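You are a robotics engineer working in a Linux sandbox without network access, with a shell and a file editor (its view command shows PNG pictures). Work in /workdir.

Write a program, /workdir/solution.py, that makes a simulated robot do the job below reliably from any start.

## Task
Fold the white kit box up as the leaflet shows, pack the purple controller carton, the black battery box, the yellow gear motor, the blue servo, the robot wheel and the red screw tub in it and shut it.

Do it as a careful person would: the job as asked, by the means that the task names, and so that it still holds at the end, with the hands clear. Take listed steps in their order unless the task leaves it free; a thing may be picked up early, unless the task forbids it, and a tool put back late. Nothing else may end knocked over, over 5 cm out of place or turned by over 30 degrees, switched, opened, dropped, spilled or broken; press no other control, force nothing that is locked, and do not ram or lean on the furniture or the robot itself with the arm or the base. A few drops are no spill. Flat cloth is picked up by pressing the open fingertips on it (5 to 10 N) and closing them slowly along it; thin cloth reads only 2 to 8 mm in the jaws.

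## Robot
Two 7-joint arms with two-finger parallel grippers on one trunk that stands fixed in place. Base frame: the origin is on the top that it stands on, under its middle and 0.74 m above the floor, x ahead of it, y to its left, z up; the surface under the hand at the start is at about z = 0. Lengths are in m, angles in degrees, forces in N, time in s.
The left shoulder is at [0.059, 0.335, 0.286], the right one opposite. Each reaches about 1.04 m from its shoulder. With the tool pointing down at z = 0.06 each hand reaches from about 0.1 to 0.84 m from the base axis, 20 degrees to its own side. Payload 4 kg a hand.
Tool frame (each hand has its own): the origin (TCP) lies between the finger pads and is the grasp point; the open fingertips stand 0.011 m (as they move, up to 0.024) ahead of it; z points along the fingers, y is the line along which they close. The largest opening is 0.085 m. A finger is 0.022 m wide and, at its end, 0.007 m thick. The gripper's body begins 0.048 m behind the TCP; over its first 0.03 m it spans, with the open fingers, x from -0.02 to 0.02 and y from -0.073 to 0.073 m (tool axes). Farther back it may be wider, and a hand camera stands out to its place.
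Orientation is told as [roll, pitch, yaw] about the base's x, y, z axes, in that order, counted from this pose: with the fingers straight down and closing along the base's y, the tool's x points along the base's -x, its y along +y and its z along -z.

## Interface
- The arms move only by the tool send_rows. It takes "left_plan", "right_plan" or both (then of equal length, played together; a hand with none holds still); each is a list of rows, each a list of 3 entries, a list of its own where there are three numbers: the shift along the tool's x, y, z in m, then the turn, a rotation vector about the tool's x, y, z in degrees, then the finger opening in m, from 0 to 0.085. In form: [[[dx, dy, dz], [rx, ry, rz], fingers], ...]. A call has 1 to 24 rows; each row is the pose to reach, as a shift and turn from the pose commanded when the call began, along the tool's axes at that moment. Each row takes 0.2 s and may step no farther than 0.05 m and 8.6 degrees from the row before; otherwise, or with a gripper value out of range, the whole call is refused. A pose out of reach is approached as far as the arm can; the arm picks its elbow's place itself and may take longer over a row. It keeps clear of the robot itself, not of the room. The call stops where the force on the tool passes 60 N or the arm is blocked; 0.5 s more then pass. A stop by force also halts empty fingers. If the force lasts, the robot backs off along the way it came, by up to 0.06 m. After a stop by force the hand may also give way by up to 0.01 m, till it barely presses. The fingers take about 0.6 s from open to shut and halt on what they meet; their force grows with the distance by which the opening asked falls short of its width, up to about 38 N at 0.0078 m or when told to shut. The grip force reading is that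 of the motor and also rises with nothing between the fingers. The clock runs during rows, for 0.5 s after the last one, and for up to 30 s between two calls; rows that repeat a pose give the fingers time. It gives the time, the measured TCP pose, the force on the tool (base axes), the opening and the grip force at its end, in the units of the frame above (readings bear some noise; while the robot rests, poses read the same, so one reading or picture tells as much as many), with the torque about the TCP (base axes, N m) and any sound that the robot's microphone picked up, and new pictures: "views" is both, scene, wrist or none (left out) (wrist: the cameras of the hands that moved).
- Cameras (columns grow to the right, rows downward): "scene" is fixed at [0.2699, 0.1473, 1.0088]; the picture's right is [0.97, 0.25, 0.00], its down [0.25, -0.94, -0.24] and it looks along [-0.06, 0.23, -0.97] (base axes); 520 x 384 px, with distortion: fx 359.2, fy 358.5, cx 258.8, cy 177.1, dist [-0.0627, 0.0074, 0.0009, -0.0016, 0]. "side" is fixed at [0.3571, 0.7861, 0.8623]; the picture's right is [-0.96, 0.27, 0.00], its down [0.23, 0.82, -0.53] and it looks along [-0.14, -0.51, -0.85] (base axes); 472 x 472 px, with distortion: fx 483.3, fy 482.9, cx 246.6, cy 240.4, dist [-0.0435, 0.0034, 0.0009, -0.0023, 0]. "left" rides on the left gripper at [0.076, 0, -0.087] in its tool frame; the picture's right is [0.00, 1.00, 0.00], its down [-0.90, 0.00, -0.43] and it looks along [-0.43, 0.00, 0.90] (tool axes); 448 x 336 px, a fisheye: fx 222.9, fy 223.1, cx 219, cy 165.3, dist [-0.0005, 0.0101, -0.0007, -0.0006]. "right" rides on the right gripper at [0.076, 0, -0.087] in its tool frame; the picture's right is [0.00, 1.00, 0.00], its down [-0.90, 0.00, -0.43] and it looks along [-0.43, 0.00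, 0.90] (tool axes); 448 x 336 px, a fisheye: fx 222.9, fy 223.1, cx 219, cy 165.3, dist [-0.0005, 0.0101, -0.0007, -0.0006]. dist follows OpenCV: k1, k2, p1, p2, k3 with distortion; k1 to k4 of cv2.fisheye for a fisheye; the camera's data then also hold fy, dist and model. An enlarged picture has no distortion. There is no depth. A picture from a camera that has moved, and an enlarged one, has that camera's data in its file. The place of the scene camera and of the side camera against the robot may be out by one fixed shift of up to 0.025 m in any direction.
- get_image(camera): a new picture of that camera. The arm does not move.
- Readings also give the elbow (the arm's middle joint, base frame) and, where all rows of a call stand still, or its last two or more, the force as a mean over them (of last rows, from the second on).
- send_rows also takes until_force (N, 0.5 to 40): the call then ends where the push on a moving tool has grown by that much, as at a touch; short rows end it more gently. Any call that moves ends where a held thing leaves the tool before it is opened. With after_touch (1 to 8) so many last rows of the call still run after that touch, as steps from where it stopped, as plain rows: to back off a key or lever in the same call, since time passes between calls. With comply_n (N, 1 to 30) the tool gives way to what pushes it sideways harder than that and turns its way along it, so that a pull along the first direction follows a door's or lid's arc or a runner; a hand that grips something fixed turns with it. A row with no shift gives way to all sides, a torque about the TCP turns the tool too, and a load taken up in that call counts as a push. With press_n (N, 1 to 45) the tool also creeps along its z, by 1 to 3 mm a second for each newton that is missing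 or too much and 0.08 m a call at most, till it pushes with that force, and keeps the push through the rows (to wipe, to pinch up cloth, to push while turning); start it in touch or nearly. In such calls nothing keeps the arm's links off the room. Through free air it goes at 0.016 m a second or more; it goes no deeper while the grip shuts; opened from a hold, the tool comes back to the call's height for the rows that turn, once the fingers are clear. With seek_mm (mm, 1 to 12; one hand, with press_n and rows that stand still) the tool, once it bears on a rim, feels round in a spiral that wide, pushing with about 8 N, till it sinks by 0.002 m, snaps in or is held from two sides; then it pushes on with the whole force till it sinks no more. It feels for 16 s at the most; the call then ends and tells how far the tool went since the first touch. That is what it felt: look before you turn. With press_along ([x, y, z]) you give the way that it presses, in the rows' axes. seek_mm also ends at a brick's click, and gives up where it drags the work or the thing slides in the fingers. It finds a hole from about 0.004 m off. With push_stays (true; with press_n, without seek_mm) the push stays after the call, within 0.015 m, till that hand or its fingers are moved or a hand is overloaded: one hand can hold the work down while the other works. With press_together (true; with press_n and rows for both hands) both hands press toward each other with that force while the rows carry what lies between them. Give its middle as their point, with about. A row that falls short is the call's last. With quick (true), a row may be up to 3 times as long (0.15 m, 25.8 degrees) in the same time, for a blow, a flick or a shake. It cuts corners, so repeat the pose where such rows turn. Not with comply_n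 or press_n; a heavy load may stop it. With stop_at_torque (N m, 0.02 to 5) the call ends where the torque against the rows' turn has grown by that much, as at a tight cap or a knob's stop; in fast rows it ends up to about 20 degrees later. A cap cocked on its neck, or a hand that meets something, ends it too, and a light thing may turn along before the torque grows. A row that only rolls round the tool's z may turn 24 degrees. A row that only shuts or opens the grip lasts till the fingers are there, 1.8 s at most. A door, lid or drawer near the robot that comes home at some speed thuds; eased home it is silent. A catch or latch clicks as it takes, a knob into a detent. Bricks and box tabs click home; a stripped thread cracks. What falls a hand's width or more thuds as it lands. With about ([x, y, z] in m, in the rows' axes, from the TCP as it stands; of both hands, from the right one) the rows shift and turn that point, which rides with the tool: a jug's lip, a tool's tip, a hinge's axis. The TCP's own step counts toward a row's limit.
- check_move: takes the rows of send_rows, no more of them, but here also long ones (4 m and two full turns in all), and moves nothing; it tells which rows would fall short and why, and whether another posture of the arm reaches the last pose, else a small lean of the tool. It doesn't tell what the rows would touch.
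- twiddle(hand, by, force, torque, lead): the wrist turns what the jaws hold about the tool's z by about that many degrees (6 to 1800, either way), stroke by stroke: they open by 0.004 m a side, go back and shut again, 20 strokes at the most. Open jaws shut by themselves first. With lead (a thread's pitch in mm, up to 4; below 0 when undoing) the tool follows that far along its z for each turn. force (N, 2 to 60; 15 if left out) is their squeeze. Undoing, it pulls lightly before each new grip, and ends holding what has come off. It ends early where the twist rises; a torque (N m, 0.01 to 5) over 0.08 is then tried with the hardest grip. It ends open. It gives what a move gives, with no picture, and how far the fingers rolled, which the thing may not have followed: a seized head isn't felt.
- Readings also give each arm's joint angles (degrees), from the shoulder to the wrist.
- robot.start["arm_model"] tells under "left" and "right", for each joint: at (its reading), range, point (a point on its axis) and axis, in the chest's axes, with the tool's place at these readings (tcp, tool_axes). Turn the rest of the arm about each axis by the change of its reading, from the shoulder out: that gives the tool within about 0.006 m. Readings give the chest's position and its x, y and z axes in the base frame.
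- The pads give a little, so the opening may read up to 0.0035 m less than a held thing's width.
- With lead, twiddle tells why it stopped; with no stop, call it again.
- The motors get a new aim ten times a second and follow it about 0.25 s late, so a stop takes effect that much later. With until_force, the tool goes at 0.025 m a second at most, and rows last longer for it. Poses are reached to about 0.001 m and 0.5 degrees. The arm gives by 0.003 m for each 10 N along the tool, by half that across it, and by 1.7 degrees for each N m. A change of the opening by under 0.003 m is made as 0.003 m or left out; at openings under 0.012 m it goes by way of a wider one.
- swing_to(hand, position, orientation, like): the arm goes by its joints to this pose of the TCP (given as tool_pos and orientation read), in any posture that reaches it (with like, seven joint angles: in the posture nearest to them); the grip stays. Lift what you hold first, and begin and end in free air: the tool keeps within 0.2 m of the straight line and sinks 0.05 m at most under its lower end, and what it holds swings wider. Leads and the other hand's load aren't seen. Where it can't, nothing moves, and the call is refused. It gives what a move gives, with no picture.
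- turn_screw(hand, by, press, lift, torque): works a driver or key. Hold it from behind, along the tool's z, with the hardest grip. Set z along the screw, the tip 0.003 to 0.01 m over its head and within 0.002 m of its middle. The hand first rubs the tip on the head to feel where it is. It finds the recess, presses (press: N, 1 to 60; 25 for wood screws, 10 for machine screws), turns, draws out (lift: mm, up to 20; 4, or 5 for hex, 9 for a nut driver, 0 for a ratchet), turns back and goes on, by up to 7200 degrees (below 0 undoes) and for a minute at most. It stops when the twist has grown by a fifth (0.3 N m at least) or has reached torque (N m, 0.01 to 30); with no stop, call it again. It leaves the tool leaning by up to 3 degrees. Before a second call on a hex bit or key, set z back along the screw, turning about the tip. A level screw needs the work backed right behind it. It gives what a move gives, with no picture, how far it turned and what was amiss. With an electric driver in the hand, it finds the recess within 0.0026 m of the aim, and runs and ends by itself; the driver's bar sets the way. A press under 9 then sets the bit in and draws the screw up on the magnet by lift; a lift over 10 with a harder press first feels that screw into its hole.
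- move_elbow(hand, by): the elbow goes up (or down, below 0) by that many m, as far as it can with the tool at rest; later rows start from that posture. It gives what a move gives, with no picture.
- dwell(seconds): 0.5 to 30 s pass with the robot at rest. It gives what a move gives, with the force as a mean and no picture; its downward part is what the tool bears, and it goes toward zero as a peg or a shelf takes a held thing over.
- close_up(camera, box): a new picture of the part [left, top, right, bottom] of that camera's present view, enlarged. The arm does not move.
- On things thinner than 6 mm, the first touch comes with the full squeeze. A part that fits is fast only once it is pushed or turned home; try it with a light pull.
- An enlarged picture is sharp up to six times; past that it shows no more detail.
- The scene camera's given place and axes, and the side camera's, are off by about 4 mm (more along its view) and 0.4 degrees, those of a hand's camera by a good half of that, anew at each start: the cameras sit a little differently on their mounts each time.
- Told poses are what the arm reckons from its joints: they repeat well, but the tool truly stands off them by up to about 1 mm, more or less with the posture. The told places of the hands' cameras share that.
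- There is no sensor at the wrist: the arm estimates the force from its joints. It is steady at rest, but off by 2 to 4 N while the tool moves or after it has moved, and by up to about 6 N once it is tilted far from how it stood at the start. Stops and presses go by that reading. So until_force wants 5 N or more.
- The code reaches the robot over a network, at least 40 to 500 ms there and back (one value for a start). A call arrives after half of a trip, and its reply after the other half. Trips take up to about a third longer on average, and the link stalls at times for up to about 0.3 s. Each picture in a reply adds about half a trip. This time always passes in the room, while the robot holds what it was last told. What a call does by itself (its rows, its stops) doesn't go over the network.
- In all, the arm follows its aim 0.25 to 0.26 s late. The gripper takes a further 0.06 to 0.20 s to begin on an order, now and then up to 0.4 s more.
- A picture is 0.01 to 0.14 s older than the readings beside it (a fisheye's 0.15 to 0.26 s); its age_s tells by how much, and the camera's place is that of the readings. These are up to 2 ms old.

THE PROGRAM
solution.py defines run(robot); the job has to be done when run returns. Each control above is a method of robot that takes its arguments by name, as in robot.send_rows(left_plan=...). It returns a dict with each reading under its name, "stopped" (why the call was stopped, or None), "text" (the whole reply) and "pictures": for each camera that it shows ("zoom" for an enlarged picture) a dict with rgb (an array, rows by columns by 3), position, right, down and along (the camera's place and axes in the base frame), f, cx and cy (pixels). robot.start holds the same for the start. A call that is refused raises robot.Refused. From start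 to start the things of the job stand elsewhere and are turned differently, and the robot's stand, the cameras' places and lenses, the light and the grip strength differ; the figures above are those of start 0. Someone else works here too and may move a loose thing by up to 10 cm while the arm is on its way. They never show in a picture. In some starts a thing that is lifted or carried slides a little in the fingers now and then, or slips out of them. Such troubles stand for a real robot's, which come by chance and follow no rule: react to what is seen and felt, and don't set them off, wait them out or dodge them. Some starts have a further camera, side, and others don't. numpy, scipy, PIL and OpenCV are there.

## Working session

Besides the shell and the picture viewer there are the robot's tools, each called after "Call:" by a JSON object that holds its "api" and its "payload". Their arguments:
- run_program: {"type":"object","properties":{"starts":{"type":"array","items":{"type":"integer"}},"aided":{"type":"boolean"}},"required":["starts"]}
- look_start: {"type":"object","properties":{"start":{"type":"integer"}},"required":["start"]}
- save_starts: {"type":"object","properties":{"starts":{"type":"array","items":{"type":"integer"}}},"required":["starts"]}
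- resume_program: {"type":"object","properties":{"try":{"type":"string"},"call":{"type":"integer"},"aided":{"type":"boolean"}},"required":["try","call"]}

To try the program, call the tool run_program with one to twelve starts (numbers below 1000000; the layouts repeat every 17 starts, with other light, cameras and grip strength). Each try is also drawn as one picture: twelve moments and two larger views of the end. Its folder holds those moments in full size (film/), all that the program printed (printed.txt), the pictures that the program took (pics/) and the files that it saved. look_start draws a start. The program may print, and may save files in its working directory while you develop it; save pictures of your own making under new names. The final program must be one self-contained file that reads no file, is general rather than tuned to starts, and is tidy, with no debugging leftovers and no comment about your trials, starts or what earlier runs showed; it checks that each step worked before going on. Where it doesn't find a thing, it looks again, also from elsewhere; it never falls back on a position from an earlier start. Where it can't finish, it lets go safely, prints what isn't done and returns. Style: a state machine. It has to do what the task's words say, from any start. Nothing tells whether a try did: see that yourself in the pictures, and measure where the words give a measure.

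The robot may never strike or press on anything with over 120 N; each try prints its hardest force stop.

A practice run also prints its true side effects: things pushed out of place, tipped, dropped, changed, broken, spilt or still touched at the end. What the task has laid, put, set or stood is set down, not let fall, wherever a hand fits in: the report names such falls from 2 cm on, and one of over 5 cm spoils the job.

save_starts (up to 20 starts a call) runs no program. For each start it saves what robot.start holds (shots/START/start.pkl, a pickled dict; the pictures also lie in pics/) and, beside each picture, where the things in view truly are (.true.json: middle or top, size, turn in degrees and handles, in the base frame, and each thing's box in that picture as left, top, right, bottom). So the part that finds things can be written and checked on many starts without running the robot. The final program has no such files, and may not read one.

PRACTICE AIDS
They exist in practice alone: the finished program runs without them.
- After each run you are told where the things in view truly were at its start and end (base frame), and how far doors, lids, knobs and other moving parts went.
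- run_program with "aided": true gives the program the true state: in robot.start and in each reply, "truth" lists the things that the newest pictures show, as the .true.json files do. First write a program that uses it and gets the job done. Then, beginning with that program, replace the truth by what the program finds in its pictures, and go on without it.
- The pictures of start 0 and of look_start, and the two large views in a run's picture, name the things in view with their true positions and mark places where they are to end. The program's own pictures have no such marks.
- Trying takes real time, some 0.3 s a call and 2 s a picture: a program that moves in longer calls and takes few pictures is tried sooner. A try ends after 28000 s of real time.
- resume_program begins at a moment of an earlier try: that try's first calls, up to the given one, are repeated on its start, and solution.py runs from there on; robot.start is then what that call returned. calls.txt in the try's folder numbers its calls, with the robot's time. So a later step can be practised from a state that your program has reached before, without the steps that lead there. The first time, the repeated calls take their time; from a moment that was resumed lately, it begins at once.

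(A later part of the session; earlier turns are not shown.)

```bash
cd /workdir && cat src/50_job.py
```

```text
# ---------------------------------------------------------------- the state machine

MOST_TRIES, MOST_SLIDES, MOST_TROUBLES = 5, 7, 14
CLEAR_VOTE, FOLDED_EAR_WIDTH, LEAST_GRIP = 120, 0.0052, 0.009

# A thing in a hand: the tool's lean, the thing's measures as it is held, and where it was taken.
Grip = collections.namedtuple("Grip", "hand lean kind origin")


def item_block(name, frame):
    kind = KINDS[name]
    half = vec(kind.length, kind.width, 0) * (0.44 if kind.round else 0.5)
    return Block(frame, -half, half + Z * (kind.height + TRAY_FLOOR))


class Job:
    """Each state is a method that does its part and returns the next state."""

    def __init__(self, robot):
        self.robot, self.planner = robot, Planner(robot.start)
        self.hands = Hands(robot, self.planner)
        self.eyes, self.placer = Eyes(robot, self.hands), Placer(self.planner)
        self.todo, self.tries = list(itertools.chain(*STAGES)), collections.Counter()
        self.step = self.plan = self.held = self.last_place = self.unchecked = self.pinched = self.overlooked = None
        self.slides, self.troubles, self.sights, self.stowed = 0, 0, [], set()

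    def run(self):
        state = self.survey
        while state:
            try:
                state = state()
            except (Trouble, self.robot.Refused) as trouble:
                print(f"{self.step or 'looking round'}: {trouble}")
                self.troubles += 1
                state = self.recover if self.troubles <= MOST_TROUBLES else None
        print("Not done: " + ", ".join(self.todo) if self.todo else "The box is folded, packed and shut.")

    # ---- what the states share

    @property
    def box(self):
        return self.eyes.tracker.box

    @property
    def folds(self):
        return self.eyes.tracker.folds

    def stages(self):
        return [names for names in ([name for name in stage if name in self.todo] for stage in STAGES) if names]

    def bring(self, choices, frame):
        self.hands.bring(choices, frame, standing_blocks(self.box, self.folds))

    def play(self, choice, *parts, **options):
        """Make a stroke on the box, or some of its parts."""
        self.hands.follow({choice.hand: choice.stroke.placed(self.box).poses(*parts)}, **options)

    def touched(self, shift):
        self.eyes.tracker.loosen(shift, 2.0)
        self.sights = []

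    def go_and_see(self, target, distance, hands=HANDS):
        """Take a hand's camera to a new view of a place; gives the pictures, those of the fixed cameras too."""
        choices = []
        for hand in hands:
            blockers = np.r_[POLE_SPHERES, BASE_SPHERES, np.c_[self.hands.spheres(OTHER[hand])[0], ARM_RADII]]
            earlier = [axes for other, axes in self.sights if other == hand or len(hands) > 1]
            options = viewpoints(target, distance, self.hands.aim[hand].width, earlier, blockers)
            options.avoiding(standing_blocks(self.box, self.folds), allowance=-0.02)
            survey = self.planner.survey(hand, options, Frame(), self.hands.joints())
            gaps = gap_between(survey.spheres, self.hands.spheres(OTHER[hand]), ARM_RADII)[:, 0]
            choices += [choice._replace(price=choice.price + 0.008 * (gap < 0.03)) for choice, gap in zip(survey, gaps)]
        choice = max(choices, key=lambda c: merit(c.room, c.price), default=None)
        if not choice:
            return self.eyes.look(*hands, *self.eyes.fixed)
        self.sights.append((choice.hand, choice.stroke.axes[0]))
        self.bring([choice], Frame())
        return self.eyes.look(choice.hand, *self.eyes.fixed)

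    def see_box(self, *hands):
        """Make sure of the box's place, from where the hands are or else from better places.

        A front wall that is folded in but not locked may spring out again at any time."""
        sprung = None
        if "inner wall" in self.todo and self.tries["inner wall"] >= 1:
            sprung = outcomes("inner wall")[1:3] + [{}]
            self.eyes.expect(sprung, CLEAR_VOTE)
        verdict = self.eyes.follow_box(self.eyes.look(*hands, *self.eyes.fixed[:1]), sprung)
        for attempt in range(4):
            if verdict != "lost" and self.eyes.tracker.doubt() < 0.0022:
                return attempt == 0
            verdict = self.eyes.follow_box(self.go_and_see(self.box.origin, 0.4), sprung, 0.16 + 0.2 * attempt)
        if verdict == "lost":
            raise Trouble("the box is not to be found")
        return False

    def still_there(self, planned, *hands):
        """A last look with the hands in place; true if the plan holds."""
        return self.see_box(*hands) and apart(planned, self.box, FLOOR_CORNERS) < 0.008

    def learn_room(self, views):
        self.planner.things = self.eyes.obstacles(views)
        self.placer.table, self.placer.tray = self.eyes.table, self.eyes.tray

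    # ---- the states

    def survey(self):
        """Find everything, and let each hand's camera see the blank from two sides, which shows how it is mounted."""
        eyes = self.eyes
        views = eyes.look(*eyes.fixed, *HANDS)
        for _ in range(2):
            eyes.find_all(views)
            self.learn_room(views)
            left, right = (self.go_and_see(self.box(Y * 0.06), 0.42, (hand,)) for hand in HANDS)
            views += left[:1] + right
        if eyes.follow_box(left[:1] + right, reach=0.3) != "seen":
            raise Trouble("the blank is not to be found")
        along = eyes.table.frame.axes[:, 0] * np.sign((self.box.origin - eyes.tray.origin) @ eyes.table.frame.axes[:, 0])
        views += self.go_and_see(eyes.table.frame.origin + along * (eyes.table.half[0] - 0.25), 0.5)
        self.learn_room(views)
        return self.choose

    def choose(self):
        """Take the roomiest step of those that are due, or make room."""
        if self.held:
            return self.stow
        if not self.todo:
            return None
        due = self.stages()[0]
        self.step = due[0]
        if any(self.tries[name] >= MOST_TRIES for name in due) or self.slides > MOST_SLIDES:
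            return self.give_up
        if self.step in KINDS and self.unseen():
            return self.seek
        for name in set(due) & set(KINDS):
            self.placer.pickers[name] = [hand for hand in HANDS if self.pick_plan(name, hand, GRIP_LEANS)]
        if self.step in KINDS and not any(self.placer.pickers[name] for name in due):
            return self.unblock
        plans = {name: self.placer.plan(Step(name, self.folds), self.box, self.hands.joints()) for name in due}
        plans = {name: plan for name, plan in plans.items() if plan and plan[0] > GOOD_MERIT - 0.006 * self.slides}
        if not plans:
            return self.slide
        self.step = max(plans, key=lambda name: plans[name][0] - 0.01 * self.tries[name])
        self.plan = plans[self.step]
        return self.fetch if self.step in KINDS else self.fold

    def slide(self):
        """Move the box over the table: by a standing wall, or while it is flat with a pressing fingertip."""
        self.slides += 1
        planned = self.box
        move = self.placer.move(planned, self.folds, self.stages(), self.hands.joints())
        if not move:
            self.placer.ease()
            return self.choose
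        frames, choice = move
        if apart(frames[-1], self.placer.goal, FLOOR_CORNERS) > 0.01:
            self.slides -= 0.7
        hand, stroke = choice.hand, choice.stroke
        self.bring([choice], planned)
        if not self.still_there(planned, hand):
            return self.choose
        way = stroke.placed(self.box).poses()
        self.touched(0.004)
        if "wall" in stroke.note:
            self.hands.follow({hand: way[1:] + way[-1:] * 2})
            for frame in (frames[1:][i:i + 12] for i in range(0, len(frames) - 1, 12)):
                self.hands.follow({hand: [stroke.placed(f).poses()[-1]._replace(pace=0.015) for f in frame]})
                self.eyes.tracker.put_box(frame[-1], 0.004)
            self.hands.follow({hand: stroke.placed(frames[-1]).poses()[-2::-1]})
        else:
            self.drag(hand, way, frames[-1].origin)
        self.see_box(hand)
        return self.choose

    def drag(self, hand, way, goal):
        """The fingertip slips on the card, so look how far the card has followed and go on."""
        pressing, left = way[-1], DRAG_SLIP * np.linalg.norm(goal - self.box.origin)
        self.hands.follow({hand: way[1:]})
        for _ in range(3):
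            rest = goal - self.box.origin
            length = min(np.linalg.norm(rest), left)
            if length < 0.004:
                break
            pressing, left = pressing._replace(position=pressing.position + unit(rest) * length), left - length
            self.hands.follow({hand: [pressing]})
            self.eyes.tracker.put_box(Frame(self.box.origin + unit(rest) * length / DRAG_SLIP, self.box.axes), 0.008)
            self.eyes.follow_box(self.eyes.look(hand, *self.eyes.fixed))
        self.hands.follow({hand: [pressing._replace(position=pressing.position + Z * HOVER, load=0.0, pace=0.02)]})

    def fold(self):
        """One hand presses the card down, where the step needs that, and the other makes the stroke."""
        planned, (_, worker, holder) = self.box, self.plan
        choices = [choice for choice in (worker, holder) if choice]
        self.bring(choices, planned)
        if not self.still_there(planned, *(choice.hand for choice in choices)):
            self.tries[self.step] += 0.5
            return self.choose
        self.tries[self.step] += 1
        if holder:
            press = holder.stroke.placed(self.box).poses()
            self.hands.follow({holder.hand: press[1:4]})
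            self.touched(0.0007)
            verdict = self.eyes.follow_box(self.eyes.look(worker.hand))
            if apart(planned, self.box, FLOOR_CORNERS) > 0.012 or verdict == "lost" and self.tries[self.step] < 2:
                self.hands.follow({holder.hand: press[2::-1]})
                self.touched(0.004)
                self.see_box(*HANDS)
                return self.choose
        self.unchecked, self.pinched, self.hands.clicks = self.step, None, 0
        if self.step in ("inner wall", "lid"):
            return self.shut if self.step == "lid" else self.lock
        if self.step in EARS:
            self.play(worker, "fold")
            self.pinched = self.hands.width(worker.hand)
            self.play(worker, "leave")
        else:
            self.play(worker)
        if holder:
            self.hands.follow({holder.hand: press[-2::-1]})
        return self.check

    def lock(self):
        """While the jaws hold the two walls together, the other hand presses on their top, till both tabs click."""
        hands, (_, worker, holder) = self.hands, self.plan
        for parts, slack in ((["straddle"], 0.006), (["tuck", "squeeze"], 0.02)):
            self.play(worker, *parts)
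            if hands.width(worker.hand) > hands.aim[worker.hand].width + slack:
                raise Trouble("the inner wall has not gone down between the jaws")
        self.play(holder, "cross", "hover")
        for attempt in range(3):
            if attempt:
                self.play(holder, "hover")
                self.play(worker, "release", "squeeze")
            self.play(worker, "ease")
            self.play(holder, "touch")
            self.play(holder, "seat", may_stop=True)
            if hands.clicks >= 2:
                break
        for choice, part in ((worker, "release"), (holder, "touch"), (worker, "leave"), (holder, "leave")):
            self.play(choice, part)
        return self.check

    def shut(self):
        """The front hand lets go of the wall and tucks the flap in, while the rear hand brings the lid down."""
        _, rear, front = self.plan
        for choice, part in ((rear, "lay_over"), (front, "wait"), (rear, "lower"), (front, "push")):
            self.play(choice, part)
        self.hands.follow({choice.hand: choice.stroke.placed(self.box).poses("guide") for choice in (rear, front)})
        self.play(front, "leave")
        self.play(rear, "press", "leave")
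        return self.check

    def check(self):
        """See what the stroke has done to the creases."""
        name, eyes, possible = self.unchecked, self.eyes, outcomes(self.unchecked)
        good = np.array([made(name, {**self.folds, **outcome}) for outcome in possible])
        clicked, verdicts = self.hands.clicks >= 2, set()
        felt = (self.pinched or 0) > FOLDED_EAR_WIDTH if name in EARS else name == "inner wall" and clicked
        self.touched(0.003 if self.plan[2] else 0.008)
        eyes.expect(possible, 1 + 2 * CLEAR_VOTE * felt)
        for attempt in range(4):
            crease = self.box(PANELS[name].crease * (0.5, 0.7, 0))
            views = self.go_and_see(crease, 0.36) if attempt else eyes.look(*HANDS, *eyes.fixed)
            verdict = eyes.follow_box(views, possible, 0.16 + 0.05 * attempt)
            verdicts.add(verdict)
            lead = abs(eyes.votes[good].max() - eyes.votes[~good].max())
            exact = name in EARS + ("inner wall",) or eyes.tracker.doubt(name) < 2.5
            if verdict != "lost" and lead > CLEAR_VOTE and exact and eyes.tracker.doubt() < 0.0022:
                break
        if "seen" not in verdicts:
            raise Trouble("the box is not to be made out")
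        self.unchecked, self.slides = None, 0
        worked = good[eyes.votes.argmax()] if name == "lid" else made(name, self.folds)
        if worked and (name != "inner wall" or clicked or self.tries[name] >= 3):
            self.todo.remove(name)
            eyes.tracker.fasten(LOCKED if name == "inner wall" else {})
        else:
            self.placer.failures[name].append(self.box)
            self.planner.shunned[self.plan[1].hand].append(self.plan[1].joints[0])
            self.hands.set_jaws(self.plan[1].hand, WIDEST)
        return self.choose

    def seek(self):
        """Look for the things that are still to be packed: where they should be, then all over the table.

        One that was set down in the box and is nowhere else is only hidden there."""
        eyes, table = self.eyes, self.eyes.table
        places = [(place, 0.3, 0.24) for place in (self.last_place, eyes.tray.origin, self.box.origin) if place is not None]
        places += [(table.frame(X * share * table.half[0]), 0.45, 2.0) for share in (0, 0.6, -0.6)]
        for target, distance, reach in places:
            if self.unseen():
                views = self.go_and_see(target, distance)
                for name in self.unseen():
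                    if eyes.find_item(name, views, target, reach):
                        self.take_stock(name)
        for name in self.unseen():
            self.tries[name] += 2
            if name in self.stowed:
                self.stowed.remove(name)
                self.todo.remove(name)
        return self.choose if set(self.todo) & set(KINDS) else self.count

    def unseen(self):
        return [name for name in KINDS if name in self.todo and name not in self.eyes.items]

    def other_things(self, name):
        places = {**self.eyes.items, **{other: self.box @ slot_of(KINDS[other]) for other in set(KINDS) - set(self.todo)}}
        return [item_block(other, frame) for other, frame in places.items() if other != name]

    def pick_plan(self, name, hand, leans, by_its_ends=False):
        item, options = self.eyes.items[name], pick_strokes(KINDS[name], leans, by_its_ends)
        obstacles = self.other_things(name) + standing_blocks(self.box, self.folds)
        options.room = np.minimum(options.room, 2 * clearance(obstacles, item(options.spheres), HAND_RADII).min(1) + 0.016)
        return self.planner.without("tray").alone(options, item, self.hands.joints(), (hand,))

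    def place_plan(self, grip, joints):
        options = stowing_strokes(grip.kind, (grip.lean,), self.folds)
        return self.planner.alone(options, self.box, {grip.hand: joints}, (grip.hand,))

    def fetch(self):
        """Take the next thing up, in a way in which it can be put into the box."""
        pairs = []
        for hand, lean in itertools.product(self.placer.pickers[self.step], GRIP_LEANS):
            pick = self.pick_plan(self.step, hand, (lean,))
            place = pick and self.place_plan(Grip(hand, lean, KINDS[self.step], None), pick.joints[-1])
            if place:
                pairs.append((merit(min(pick.room, place.room), pick.price + place.price), pick))
        if not pairs:
            return self.slide
        return self.stow if self.take(max(pairs, key=lambda pair: pair[0])[1]) else self.choose

    def unblock(self):
        """No finger gets down beside the things that are left: take one by its ends and set it apart."""
        for name, hand in itertools.product(self.stages()[0], HANDS):
            pick = self.pick_plan(name, hand, GRIP_LEANS, by_its_ends=True)
            if pick:
                self.step = name
                return self.put_back if self.take(pick) else self.choose
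        self.tries[self.step] += 1
        del self.eyes.items[self.step]
        return self.slide

    def take(self, pick):
        """Look again from above, since the thing may have been moved, and take it up; true if it is held."""
        name, eyes, hands, hand = self.step, self.eyes, self.hands, pick.hand
        kind, planned = KINDS[name], eyes.items.pop(name)
        self.last_place = planned.origin
        self.tries[name] += 0.5
        self.bring([pick], planned)
        seen = eyes.find_item(name, eyes.look(hand), planned.origin, 0.14)
        if not seen and self.overlooked != name:
            self.overlooked = name
            return False
        found, self.overlooked = eyes.items.setdefault(name, planned), None
        item = Frame(found.origin, planned.axes @ turn(Z, 0.0 if kind.round else wrap(found.yaw - planned.yaw, 180)))
        if apart(planned, item, np.r_[[X, -X]] * 0.05) > 0.02:
            return False
        way = pick.stroke.placed(item).poses()
        del eyes.items[name]
        hands.follow({hand: way[:2]})
        if hands.feel_down(hand, way[2]) < 0.006:
            hands.follow({hand: way[3:]})
            hands.set_jaws(hand, 0.0)
            if LEAST_GRIP < hands.width(hand) < way[2].width - 0.002:
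                facing = Frame(item.origin, turn(Z, pick.stroke.note["yaw"]) @ item.axes)
                self.held = Grip(hand, pick.stroke.note["lean"], kind._replace(width=hands.width(hand)), facing)
                hands.shift(hand, Z * HOVER, 0.02)
                return True
        hands.set_jaws(hand, way[0].width)
        hands.follow({hand: way[:1]})
        return False

    def holding(self):
        """Whether the thing is still between the fingers; if not, it should lie about under them."""
        hand = self.held.hand
        self.last_place = self.hands.pose(hand).position * (1, 1, 0)
        if self.hands.width(hand) < LEAST_GRIP:
            self.held = None
        return bool(self.held)

    def set_down(self, way):
        """Lower the held thing till it stands and let it go; False, with it still held, if it met something high up."""
        hand, hands = self.held.hand, self.hands
        hands.follow({hand: way[:2]})
        stands = hands.feel_down(hand, way[2]) < 0.028 and self.holding()
        if stands:
            self.held = None
            hands.set_jaws(hand, hands.width(hand) + 0.008)
        hands.follow({hand: [way[-1]._replace(width=hands.aim[hand].width)]})
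        return stands

    def stow(self):
        """Set the held thing down in its place in the box, and see that it stands there."""
        name, planned, grip = self.step, self.box, self.held
        if not self.holding():
            return self.choose
        place = self.place_plan(grip, self.hands.joints()[grip.hand])
        if not place or self.tries[name] > MOST_TRIES:
            return self.put_back
        self.bring([place], planned)
        if not self.holding() or not self.still_there(planned, grip.hand):
            return self.choose
        done = self.set_down(place.stroke.placed(self.box).poses())
        self.touched(0.0007 if done else 0.004)
        if not done:
            self.tries[name] += 1
            return self.choose
        self.eyes.items[name], self.slides = self.box @ slot_of(grip.kind), 0
        self.eyes.find_item(name, self.eyes.look(grip.hand), self.last_place, 0.12)
        self.take_stock(name)
        return self.choose if set(self.todo) & set(KINDS) else self.count

    def take_stock(self, name):
        self.stowed.discard(name)
        if self.packed(name):
            self.stowed.add(name)
            self.todo.remove(name)

    def inside(self, name):
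        return (np.abs(self.box.local(self.eyes.items[name].origin)[:2]) < (HALF_X - 0.01, HALF_Y - 0.01)).all()

    def packed(self, name):
        """Whether a thing lies in the box, and either in its own place or where it is better left."""
        kind, item = KINDS[name], self.eyes.items[name]
        if not self.inside(name):
            return False
        askew = not kind.round and abs(wrap(item.yaw - self.box.yaw - 90, 180)) > 20
        placed = not askew and np.linalg.norm(item.origin - self.box((*kind.slot, 0))) < 0.01
        return placed or self.tries[name] > 1.5 or not any(self.pick_plan(name, hand, GRIP_LEANS) for hand in HANDS)

    def put_back(self):
        """Set the held thing down where the tray has most room."""
        grip, others = self.held, self.other_things(self.step)
        spots = self.eyes.tray([(x, y, 0) for x in np.linspace(-0.05, 0.05, 5) for y in np.linspace(-0.08, 0.08, 7)])
        room = np.minimum(clearance(others, spots[:, None]), 0.06) - 0.05 * np.linalg.norm(spots - grip.origin.origin, axis=1)
        options = place_strokes(grip.kind, (grip.lean,), Frame(Z * TRAY_FLOOR))
        for spot in [*spots[np.argsort(-room)[:4]], grip.origin.origin]:
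            frame = Frame(spot, grip.origin.axes)
            choice = self.planner.without("tray").alone(options, frame, self.hands.joints(), (grip.hand,))
            if choice:
                self.bring([choice], frame)
                if self.set_down(choice.stroke.placed(frame).poses()) or not self.held:
                    return self.choose
        raise Trouble("there is no place to set the thing down")

    def count(self):
        """See all six things in the box before it is shut."""
        missing = [name for name in KINDS if name in self.stowed]
        for _ in range(3):
            if missing:
                views = self.go_and_see(self.box.origin, 0.3)
                self.eyes.follow_box(views)
                missing = [name for name in missing
                           if not (self.eyes.find_item(name, views[:1], self.box.origin, 0.11) and self.inside(name))]
        for name in missing:
            self.eyes.items.pop(name, None)
            self.tries[name] += 1
        self.todo += missing
        return self.choose

    def recover(self):
        """Let go of the card, lift the hands clear and see how things stand."""
        if self.troubles == MOST_TROUBLES:
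            return self.give_up
        for hand in sorted(HANDS, key=lambda hand: self.hands.push(hand)[2], reverse=True):
            self.lift(hand)
        if not self.step:
            return self.survey
        if self.unchecked:
            return self.check
        self.touched(0.004)
        self.see_box(*HANDS)
        return self.choose

    def lift(self, hand):
        """Open the jaws a little, unless they hold a thing to pack, and draw the hand off the card."""
        hands, aim = self.hands, self.hands.aim[hand]
        if not (self.held and self.held.hand == hand):
            hands.set_jaws(hand, min(hands.width(hand) + 0.02, WIDEST))
        if aim.position[2] < HOVER + 0.04:
            way = 2 * Z - aim.axes[:, 2]
            hands.shift(hand, way / way[2] * (HOVER + 0.05 - aim.position[2]), EASY, may_stop=True)
        elif clearance(standing_blocks(self.box, {**self.folds, "back wall": 60}), aim.position[None]) < 0.1:
            hands.shift(hand, -0.04 * aim.axes[:, 2], EASY, may_stop=True)

    def give_up(self):
        """Set down what is held, right where it is, and lift the hands clear."""
        if self.held:
            hand, aim, self.held = self.held.hand, self.hands.aim[self.held.hand], None
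            self.hands.feel_down(hand, aim._replace(position=aim.position * (1, 1, 0) + Z * 0.025, pace=0.02))
        for hand in HANDS:
            self.lift(hand)
        return None


def run(robot):
    Job(robot).run()
```

```bash
cd /workdir && cat src/37_pictures.py src/38_tracking.py
```

```text
# ---------------------------------------------------------------- pictures

TABLE_TINT = vec(0.537, 0.69, 0.582)
# The middle and spread of each paint's hue, and its least saturation.
HUES = {"red": (358, 14, 0.3), "orange": (27, 11, 0.3), "yellow": (53, 15, 0.3), "blue": (226, 22, 0.19),
        "purple": (275, 24, 0.26)}
# Black is glossy, so it is tried with several limits of brightness.
BLACKS = {"black": 0.22, "soot": 0.3, "charcoal": 0.39, "slate": 0.49, "pewter": 0.61}
POLE_SPHERES = np.array([(0, 0, z, 0.05) for z in (0.02, 0.06)] + [(x, 0, 0.09, 0.042) for x in (-0.09, -0.04, 0.025)]
                        + [(*MAST(Z * z), 0.028) for z in np.arange(0, 0.8, 0.03)])
BASE_SPHERES = np.array([(x, y, z, 0.053 if z < 0.2 else 0.068) for x, y in ARM_FOOT.values()
                         for z in np.arange(0.01, 0.32, 0.04)])


def ramp(values, zero, width):
    return np.clip((values - zero) / width, -1, 1)


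def table_gains(rgb):
    """The gains that make the card white, judged by the table's colour; None if too little of it shows."""
    colour = cv2.blur(rgb.astype(np.float32), (5, 5))[::3, ::3]
    green = colour[(colour[..., 1] > 1.04 * colour[..., 0] + 1) & (colour[..., 1] > 1.1 * colour[..., 2])]
    green = green[green[:, 1] <= max(245, np.percentile(green[:, 1], 20))] if len(green) > 4000 else green
    return TABLE_TINT / np.median(green, 0) if len(green) > 800 else None


class View:
    """A picture with its camera, and what its pixels say for or against each paint."""

    def __init__(self, camera, picture, gains, robot_spheres):
        self.camera, self.fisheye = camera, picture.get("model") == "fisheye"
        self.told = self.frame = Frame(picture["position"], np.array([picture[k] for k in ("right", "down", "along")]).T)
        self.focus, self.middle = vec(picture["f"], picture.get("fy", picture["f"])), vec(picture["cx"], picture["cy"])
        self.dist = np.array(picture.get("dist", np.zeros(5)), float)
        self.colour = cv2.GaussianBlur(np.minimum(picture["rgb"] * gains, 252 * gains.min()).astype(np.float32), (0, 0), 0.6)
        self.glare = cv2.blur(np.float32(picture["rgb"].max(-1) >= 250), (3, 3))
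        self.size, self.contrast = self.colour.shape[1::-1], self.colour[..., 1] - self.colour[..., 0]
        red, green, blue = np.moveaxis(cv2.GaussianBlur(self.colour, (0, 0), 0.6) + 0.02, 2, 0)
        self.rays = self.coarse_rays()
        rim = self.enlarged(self.rays[..., 2] < 0.47)
        self.green = np.minimum(ramp(np.log(green / red), 0.11, 0.05), ramp(np.log(green / blue), 0.03, 0.05))
        self.green[rim | (green < 0.17)] = -1
        self.robot = self.covered_by(robot_spheres) | rim

    def coarse_rays(self):
        lens = np.array([[self.focus[0], 0, self.middle[0]], [0, self.focus[1], self.middle[1]], [0, 0, 1]])
        grid = np.stack(np.meshgrid(*[np.arange(1.5, n, 4) for n in self.size]), -1)
        flat = (cv2.fisheye if self.fisheye else cv2).undistortPoints(grid.reshape(-1, 1, 2), lens, self.dist)
        return unit(np.c_[flat[:, 0], np.ones(len(flat))]).reshape(*grid.shape[:2], 3).astype(np.float32)

    def enlarged(self, coarse_mask):
        return cv2.resize(coarse_mask.astype(np.uint8), self.size, interpolation=cv2.INTER_NEAREST) > 0

    def covered_by(self, spheres):
        centres = self.frame.local(spheres[:, :3])
        beyond = dot(centres, centres) - spheres[:, 3] ** 2
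        near = self.rays @ centres[beyond > 0].T.astype(np.float32) > np.sqrt(beyond[beyond > 0])
        return self.enlarged(ndimage.binary_dilation(near.any(-1)))

    def off(self, table):
        """The pixels that look past the table."""
        rays = self.rays @ self.frame.axes.T
        ground = self.frame.origin + rays * (self.frame.origin[2] / np.maximum(-rays[..., 2:], 1e-3))
        return self.enlarged((table.distance(ground * (1, 1, 0)) > -0.004) | (rays[..., 2] > -0.05))

    def lens(self, local):
        x, y, z = np.moveaxis(local, -1, 0)
        if self.fisheye:
            radius = np.hypot(x, y) + 1e-9
            angle = np.arctan2(radius, z)
            scale = angle * np.polyval([*self.dist[::-1], 1], np.minimum(angle, 1.4) ** 2) / radius
            u, v = x * scale, y * scale
        else:
            (k1, k2, p1, p2, k3), u, v = self.dist, x / np.maximum(z, 0.02), y / np.maximum(z, 0.02)
            square = np.minimum(u * u + v * v, 2.0)
            scale = 1 + square * (k1 + square * (k2 + square * k3))
            u, v = (u * (scale + 2 * p1 * v + 2 * p2 * u) + p2 * square, v * (scale + 2 * p2 * u + 2 * p1 * v) + p1 * square)
        return np.clip(np.stack([u, v], -1) * self.focus + self.middle, -3000, 3000)

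    def pixels(self, points):
        return self.lens(self.frame.local(points))

    @staticmethod
    def sample(image, pixels, outside=0.0):
        return cv2.remap(image, pixels.astype(np.float32), None, cv2.INTER_LINEAR, None, cv2.BORDER_CONSTANT, outside)

    def mask(self, outlines):
        mask, ends = np.zeros(self.size[::-1], np.uint8), np.cumsum([len(outline) for outline in outlines])
        for corners in np.split(self.pixels(np.concatenate(outlines)), ends[:-1]):
            cv2.fillPoly(mask, [np.int32(corners * 8 + 0.5)], 1, shift=3)
        return mask

    def evidence(self, paint, unsure):
        """From 1 for a pixel of this paint to -1 for another; 0 where it is unsure, unless the table shows."""
        hue, saturation, value = np.moveaxis(cv2.cvtColor(self.colour, cv2.COLOR_RGB2HSV), 2, 0)
        plain, hidden = np.minimum(-self.green, ramp(saturation, 0.3, -0.06)), self.robot
        if paint == "card":
            verdict = np.where(self.green > 0, -self.green, np.maximum(np.minimum(plain, ramp(value, 0.45, 0.1)), 0))
        elif paint == "grey":
            verdict = cv2.morphologyEx(np.minimum(plain, ramp(value, 0.8, -0.08)), cv2.MORPH_CLOSE, self.brush(0.05))
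            verdict = np.minimum(verdict, -self.green)
        elif paint in BLACKS:
            vivid = cv2.dilate(np.uint8((saturation > 0.4) & (value > 0.22) & (self.green < 0)), self.brush(0.008))
            verdict = np.minimum(np.maximum(plain, ramp(value, 0.25, -0.05)), ramp(value, BLACKS[paint], -0.05))
            verdict = cv2.morphologyEx(np.where(vivid, np.minimum(verdict, -0.3), verdict), cv2.MORPH_CLOSE, self.brush(0.007))
        else:
            middle, spread, palest = HUES[paint]
            verdict = np.minimum.reduce([ramp(saturation * (1 + self.glare), np.where(hidden, 0.5, palest), 0.06),
                                         ramp(value, 0.2, 0.05), ramp(np.abs(wrap(hue - middle)), spread, -3)])
            verdict = np.maximum(verdict, self.hulls(verdict > 0))
            hidden = hidden & (verdict < 0)
        return np.where((hidden | unsure) & (self.green < 0), 0, verdict).astype(np.float32)

    def brush(self, size):
        """A square of about this size on the table."""
        return np.ones((2 * round(size / 2 * self.focus[0] / self.frame.origin[2]) + 1,) * 2)

    def hulls(self, mask):
        """1 within the hull of each patch, which takes in its print and labels, and -1 outside."""
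        filled, joined = np.zeros(mask.shape, np.uint8), cv2.morphologyEx(np.uint8(mask), cv2.MORPH_CLOSE, self.brush(0.008))
        for patch in cv2.findContours(joined, cv2.RETR_EXTERNAL, cv2.CHAIN_APPROX_SIMPLE)[0]:
            cv2.fillConvexPoly(filled, cv2.convexHull(patch), 1)
        return cv2.erode(filled, np.ones((3, 3))) * 2.0 - 1

    def lettering(self, field):
        """How clearly (up to 1) light letters stand on a dark field that is even at both ends."""
        values = self.sample(self.colour[..., 1], self.pixels(field))
        middle, ends = values[:, len(values[0]) // 4:-len(values[0]) // 4], values[:, [0, 1, -2, -1]]
        return np.clip((np.percentile(middle, 85) - np.percentile(ends, 80)) / 0.17, 0, 1)

    def ground(self, pixel, height):
        """Where the sight through a pixel comes down to a height."""
        ray = self.frame.axes @ self.rays[int(pixel[1] / 4), int(pixel[0] / 4)]
        return self.frame.origin + ray * (self.frame.origin[2] - height) / max(-ray[2], 1e-3)


class Shape:
    """Flat painted outlines in a thing's own frame and, if that tells it from a shadow, the field with its letters."""

    def __init__(self, parts, letters=None):
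        self.outlines, self.letters = collections.defaultdict(list), letters
        for paint, outline in parts:
            self.outlines[paint].append(outline)
        self.paint = parts[0][0]
        self.radius = max(np.linalg.norm(outline[:, :2], axis=1).max() for _, outline in parts)
        self.cell = np.clip(self.radius / 10, 0.003, 0.01)

    def placed(self, frame, paint=None):
        return [frame(outline) for name, outlines in self.outlines.items() if paint in (None, name) for outline in outlines]

    def layers(self, thickness):
        layers = collections.defaultdict(list)
        for paint, outlines in self.outlines.items():
            for outline in outlines:
                layers[paint, int(outline[:, 2].mean() / thickness)].append(outline)
        return layers


def slab(x0, x1, y0, y1, z=0.0):
    return dense_outline(np.array([(x0, y0, z), (x1, y0, z), (x1, y1, z), (x0, y1, z)], float), 0.03)


def prism(paint, outline, height):
    return [(paint, outline + Z * z) for z in np.linspace(0.003, 0.003 + height, 4)]


def disc(radius, z):
    return np.array([(*polar(radius, angle), z) for angle in range(0, 360, 20)])


def box_shape(folds):
    frames = panel_frames(Frame(), folds)
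    return Shape([("card", frames[name](rim)) for name, rim in RIMS.items()])


class Judge:
    """Scores placed shapes against some views."""

    def __init__(self, views, unsure):
        self.views, self.unsure, self.known = views, [unsure(view) for view in views], {}

    def evidence(self, paint):
        if paint not in self.known:
            self.known[paint] = [view.evidence(paint, unsure) for view, unsure in zip(self.views, self.unsure)]
        return zip(self.views, self.known[paint])

    def tally(self, shape, frame):
        """The sum of the evidence under the shape, and the sum of its sizes."""
        under = [image[view.mask(shape.placed(frame, paint)) > 0]
                 for paint in shape.outlines for view, image in self.evidence(paint)]
        return sum(float(values.sum()) for values in under), sum(float(np.abs(values).sum()) for values in under)

    def score(self, shape, frame):
        return self.tally(shape, frame)[0]

    def climb(self, shape, frame, step, finest=0.0008):
        """The best frame near this one."""
        best = self.score(shape, frame)
        while step > finest:
            moves = np.r_[np.eye(3), -np.eye(3)] * (step, step, np.degrees(step / shape.radius))
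            improved = False
            for move in moves:
                trial = frame.moved(*move)
                score = self.score(shape, trial)
                if score > best:
                    best, frame, improved = score, trial, True
            step = step if improved else step / 2
        return frame

    def ground_map(self, paint, points):
        """The least evidence that any view has for each point of a grid."""
        seen = np.array([view.sample(image, view.pixels(points)) for view, image in self.evidence(paint)])
        least = np.where(np.abs(seen) > 0.05, seen, 2).min(0)
        return np.where(least < 2, least, 0).astype(np.float32)

    def search(self, shape, centre, reach, count):
        """The likeliest frames of a shape within reach of a place: its paint ends at its outline and has no gaps."""
        cell = shape.cell
        half, span = int(shape.radius / cell) + 4, int(reach / cell)
        ticks = np.arange(-span - half, span + half + 1) * cell
        layers = shape.layers(0.045)
        heights = {key: np.concatenate(outlines)[:, 2].mean() for key, outlines in layers.items()}
        maps = {key: self.ground_map(key[0], np.stack(np.meshgrid(centre[0] + ticks, centre[1] + ticks, [z]), -1)[:, :, 0])
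                for key, z in heights.items()}
        yaws, scores = np.arange(0, 360, 6 if shape.radius > 0.1 else 15), []
        for yaw in yaws:
            stamps = {key: np.zeros((2 * half + 1,) * 2, np.float32) for key in layers}
            for key, stamp in stamps.items():
                for outline in layers[key]:
                    cv2.fillPoly(stamp, [np.int32(((outline @ turn(Z, yaw).T)[:, :2] / cell + half) * 8)], 1, shift=3)
            whole, score, block = np.max(list(stamps.values()), 0), 0, np.ones((5, 5))
            for key, stamp in stamps.items():
                rim = stamp * (1 - cv2.erode(whole, block)) - cv2.dilate(stamp, block) * (1 - whole)
                score += cv2.matchTemplate(maps[key], rim, cv2.TM_CCORR)
                score += cv2.matchTemplate(np.minimum(maps[key], 0), stamp, cv2.TM_CCORR)
            scores.append(score)
        scores = np.array(scores)
        peaks = np.argwhere(scores == ndimage.maximum_filter(scores, (7, 9, 9), mode=("wrap", "nearest", "nearest")))
        peaks = peaks[np.argsort(-scores[tuple(peaks.T)])[:count]]
        return [Frame.on_table(centre[0] + (i - span) * cell, centre[1] + (j - span) * cell, yaws[k]) for k, j, i in peaks]

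    def outline_score(self, shape, frame):
        """The same measure as in the search, taken in the pictures themselves."""
        score, block = 0.0, np.ones((9, 9))
        for paint in shape.outlines:
            for view, image in self.evidence(paint):
                mask = view.mask(shape.placed(frame, paint))
                score += image[cv2.erode(mask, block) < mask].sum() - image[cv2.dilate(mask, block) > mask].sum()
                score += np.minimum(image[mask > 0], 0).sum()
        return score

    def candidates(self, shape, centre, reach, count):
        """Frames that a shape may have within reach of a place, the best first."""
        frames = [self.climb(shape, frame, shape.cell, shape.cell / 3) for frame in self.search(shape, centre, reach, count)]
        return sorted(frames, key=lambda frame: -self.outline_score(shape, frame))

    def find(self, shape, centre, reach, count=3):
        return self.climb(shape, self.candidates(shape, centre, reach, count)[0], shape.cell / 3, 0.0004)

    def patches(self, shape):
        """The places of the patches that have a shape's paint and about its size."""
        for view, image in self.evidence(shape.paint):
            _, _, stats, middles = cv2.connectedComponentsWithStats(np.uint8(image > 0))
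            for area, middle in zip(stats[1:, cv2.CC_STAT_AREA], middles[1:]):
                frame = Frame(view.ground(middle, 0.018) * (1, 1, 0))
                if area > 15 and 0.4 < area / max(view.mask(shape.placed(frame)).sum(), 1) < 2.2:
                    yield frame

    def fit(self, shape, place):
        """The best frame of a small shape near a place."""
        frames = [self.climb(shape, place.moved(0, 0, yaw), 0.004, 0.0015) for yaw in range(0, 360, 45)]
        return self.climb(shape, max(frames, key=lambda frame: self.score(shape, frame)), 0.001, 0.0004)

    def coverage(self, shape, frame):
        """How well the visible part of a shape's main paint is borne out (up to 1) by the view that does so best."""
        best = 0.0
        for view, image in self.evidence(shape.paint):
            mask = view.mask(shape.placed(frame, shape.paint))
            ring = image[cv2.dilate(mask, np.ones((9, 9))) > cv2.dilate(mask, np.ones((3, 3)))]
            inside = image[mask > 0]
            area = max(np.count_nonzero(inside), 0.7 * len(inside), 30)
            rating = (inside.sum() - np.maximum(ring[ring != 0] + 0.3, 0).sum()) / area
            best = max(best, rating if shape.letters is None else rating * view.lettering(frame(shape.letters)))
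        return best
# ---------------------------------------------------------------- following the box

CAMERAS = ("scene", "side", "left", "right")
CREASES = [name for name in PANELS if name != "floor"]
MOUNT_SPREAD = {"scene": (0.013, 0.45), "side": (0.013, 0.45), "left": (0.0025, 0.25), "right": (0.0025, 0.25)}
POSTURE_SPREAD = {"scene": (0.0003, 0.01), "side": (0.0003, 0.01), "left": (0.0005, 0.08), "right": (0.0005, 0.08)}


def edge_samples():
    """Points along the panels' edges: their panel, place and direction."""
    names, points, tangents = [], [], []
    for name, panel in PANELS.items():
        rim = dense_outline(panel.outline, 0.008)
        steps = np.roll(rim, -1, 0) - rim
        long = np.linalg.norm(steps, axis=1) > 0.004
        names += [name] * long.sum()
        points.append((rim + steps / 2)[long])
        tangents.append(unit(steps[long]))
    return names, np.concatenate(points), np.concatenate(tangents)


EDGE_PANELS, EDGE_POINTS, EDGE_TANGENTS = edge_samples()
EDGE_CARRIED = np.array([[carried_by(name, [crease]) for crease in CREASES] for name in EDGE_PANELS])


def six(spread):
    return np.repeat([spread[0], np.radians(spread[1])], 3)


class Tracker:
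    """The box's place, its creases and the cameras' mounts, fitted together to the card's outline on the table."""

    def __init__(self):
        self.state = np.zeros(3 + len(CREASES) + 6 * len(CAMERAS))
        self.cov = np.diag(np.r_[np.ones(3), np.full(len(CREASES), np.radians(0.7)),
                                 np.ravel([six(MOUNT_SPREAD[camera]) for camera in CAMERAS])] ** 2)
        self.fast = set()

    @property
    def box(self):
        return Frame.on_table(*self.state[:2], np.degrees(self.state[2]))

    @property
    def folds(self):
        return dict(zip(CREASES, np.degrees(self.state[3:])))

    def doubt(self, crease=None):
        """How unsure a crease's angle is, or else the place of the card's far ends."""
        spread = np.sqrt(np.diag(self.cov))
        return np.degrees(spread[3 + CREASES.index(crease)]) if crease else np.linalg.norm(spread[:3] * (1, 1, 0.2))

    def reset(self, index, value, spread):
        self.state[index], self.cov[index], self.cov[:, index] = value, 0, 0
        self.cov[index, index] = spread ** 2

    def put_box(self, frame, spread):
        for index, value in enumerate((*frame.origin[:2], np.radians(frame.yaw))):
            self.reset(index, value, spread * (5 if index == 2 else 1))

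    def put_folds(self, folds, spread):
        for name, angle in folds.items():
            self.reset(3 + CREASES.index(name), np.radians(angle), np.radians(spread))

    def fasten(self, folds):
        self.put_folds(folds, 0.2)
        self.fast |= set(folds)

    def loosen(self, shift, bend):
        bends = np.radians([0 if name in self.fast else bend if abs(angle) > 3 else 0.3 * bend
                            for name, angle in self.folds.items()])
        self.cov += np.diag(np.r_[shift, shift, 5 * shift, bends, np.tile(six((0.00005, 0.005)), len(CAMERAS))] ** 2)

    @staticmethod
    def mount_index(view):
        return 3 + len(CREASES) + 6 * CAMERAS.index(view.camera) + np.arange(6)

    def aim(self, view, extra=0.0):
        error = self.state[self.mount_index(view)] + extra
        view.frame = view.told @ Frame(error[:3], Rotation.from_rotvec(error[3:]).as_matrix())

    def edges(self):
        """The edge samples in the base frame: places, directions, their panels' normals, and how the state moves them."""
        frames, box = panel_frames(self.box, self.folds), self.box
        axes = np.array([frames[name].axes for name in EDGE_PANELS])
        points = np.einsum("nij,nj->ni", axes, EDGE_POINTS) + [frames[name].origin for name in EDGE_PANELS]
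        pivots = np.array([frames[name].axes @ np.cross(PANELS[name].outward, Z) for name in CREASES])
        centres = np.array([frames[name](PANELS[name].crease) for name in CREASES])
        bending = np.cross(pivots, points[:, None] - centres) * EDGE_CARRIED[..., None]
        sliding = np.stack([X + 0 * points, Y + 0 * points, np.cross(Z, points - box.origin)], 1)
        return points, np.einsum("nij,nj->ni", axes, EDGE_TANGENTS), axes[:, :, 2], np.concatenate([sliding, bending], 1)

    @staticmethod
    def measure(view, card, outlines, edges, reach):
        """For the outline's samples that a view shows: how far outside the seen edge lies (px), and the slopes of that."""
        points, tangents, faces, motions = edges
        local = view.frame.local(points)
        pixels = view.lens(local)
        slopes = np.stack([view.lens(local + 1e-4 * axis) - pixels for axis in np.eye(3)], -1) / 1e-4
        along = unit(np.einsum("nij,nj->ni", slopes, tangents @ view.frame.axes))
        normals = along[:, ::-1] * (1, -1)
        thickness = np.abs(dot(normals, np.einsum("nij,nj->ni", slopes, faces @ view.frame.axes))) * CARD / 2
        mask = view.mask(outlines).astype(np.float32)
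        covered = [view.sample(mask, (pixels + side * 2.5 * normals)[None], 1.0)[0] for side in (1, -1)]
        normals = normals * np.sign(covered[1] - covered[0])[:, None]
        keep = np.flatnonzero((np.abs(covered[1] - covered[0]) > 0.9) & (local[:, 2] > 0.03))
        if not len(keep):
            return np.zeros(0), np.zeros((0, motions.shape[1] + 6)), np.zeros(0)
        offsets = np.arange(-reach - 3, reach + 3.1, 0.5)
        line = pixels[keep, None] + (thickness[keep, None] + offsets)[..., None] * normals[keep, None]
        profile = sum(view.sample(view.contrast, line + aside * along[keep, None]) for aside in (-1.5, 0, 1.5)) / 3
        rise = np.gradient(profile, axis=1)
        inside, outside = view.sample(card, line), view.sample(view.green, line)
        valid = (inside[:, :-12] > 0.3) & (outside[:, 12:] > 0.3)
        strength = np.where(valid, rise[:, 6:-6], 0) * np.exp(-0.5 * (offsets[6:-6] / reach) ** 2)
        found = strength.max(1) > 0.008
        window = strength.argmax(1)[:, None] + 6 + np.arange(-4, 5)
        peak = np.take_along_axis(rise, window, 1)
        peak = np.maximum(peak - 0.4 * peak[:, 4:5], 0) + 1e-9
        misses = (dot(peak, offsets[window]) / peak.sum(1))[found]
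        keep = keep[found]
        pull = np.einsum("ni,nij->nj", normals[keep], slopes[keep])
        slope = np.c_[np.einsum("nj,nkj->nk", pull @ view.frame.axes.T, motions[keep]), -pull, np.cross(pull, local[keep])]
        return misses, slope, np.hypot(0.5, 0.0005 * np.linalg.norm(pull, axis=1))

    def update(self, judge):
        """Take a judge's views in; gives the number of edge samples that fit."""
        seen = list(judge.evidence("card"))
        size, own = len(self.state), 3 + len(CREASES)
        prior = np.r_[self.state, np.zeros(6 * len(seen))]
        trust = np.diag(np.r_[np.zeros(size), np.ravel([six(POSTURE_SPREAD[view.camera]) for view, _ in seen]) ** -2.0])
        trust[:size, :size] = np.linalg.inv(self.cov)
        state = prior.copy()
        for reach in (11, 8, 6, 4, 3, 2.5, 2.5):
            information, gradient, fitting = trust.copy(), trust @ (prior - state), 0
            edges, outlines = self.edges(), box_shape(self.folds).placed(self.box)
            for k, (view, card) in enumerate(seen):
                posture = size + 6 * k + np.arange(6)
                self.aim(view, state[posture])
                misses, slope, noise = self.measure(view, card, outlines, edges, reach)
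                index, slope = np.r_[:own, self.mount_index(view), posture], np.c_[slope, slope[:, own:]]
                weights = 0.3 / noise ** 2 / (1 + (misses / (0.4 * reach)) ** 2) ** 2
                information[np.ix_(index, index)] += (slope.T * weights) @ slope
                gradient[index] += slope.T @ (weights * misses)
                fitting += np.sum(np.abs(misses) < 1.2)
            cov = np.linalg.inv(information)
            state += cov @ gradient
            self.state = state[:size].copy()
        self.cov = cov[:size, :size]
        return fitting
```

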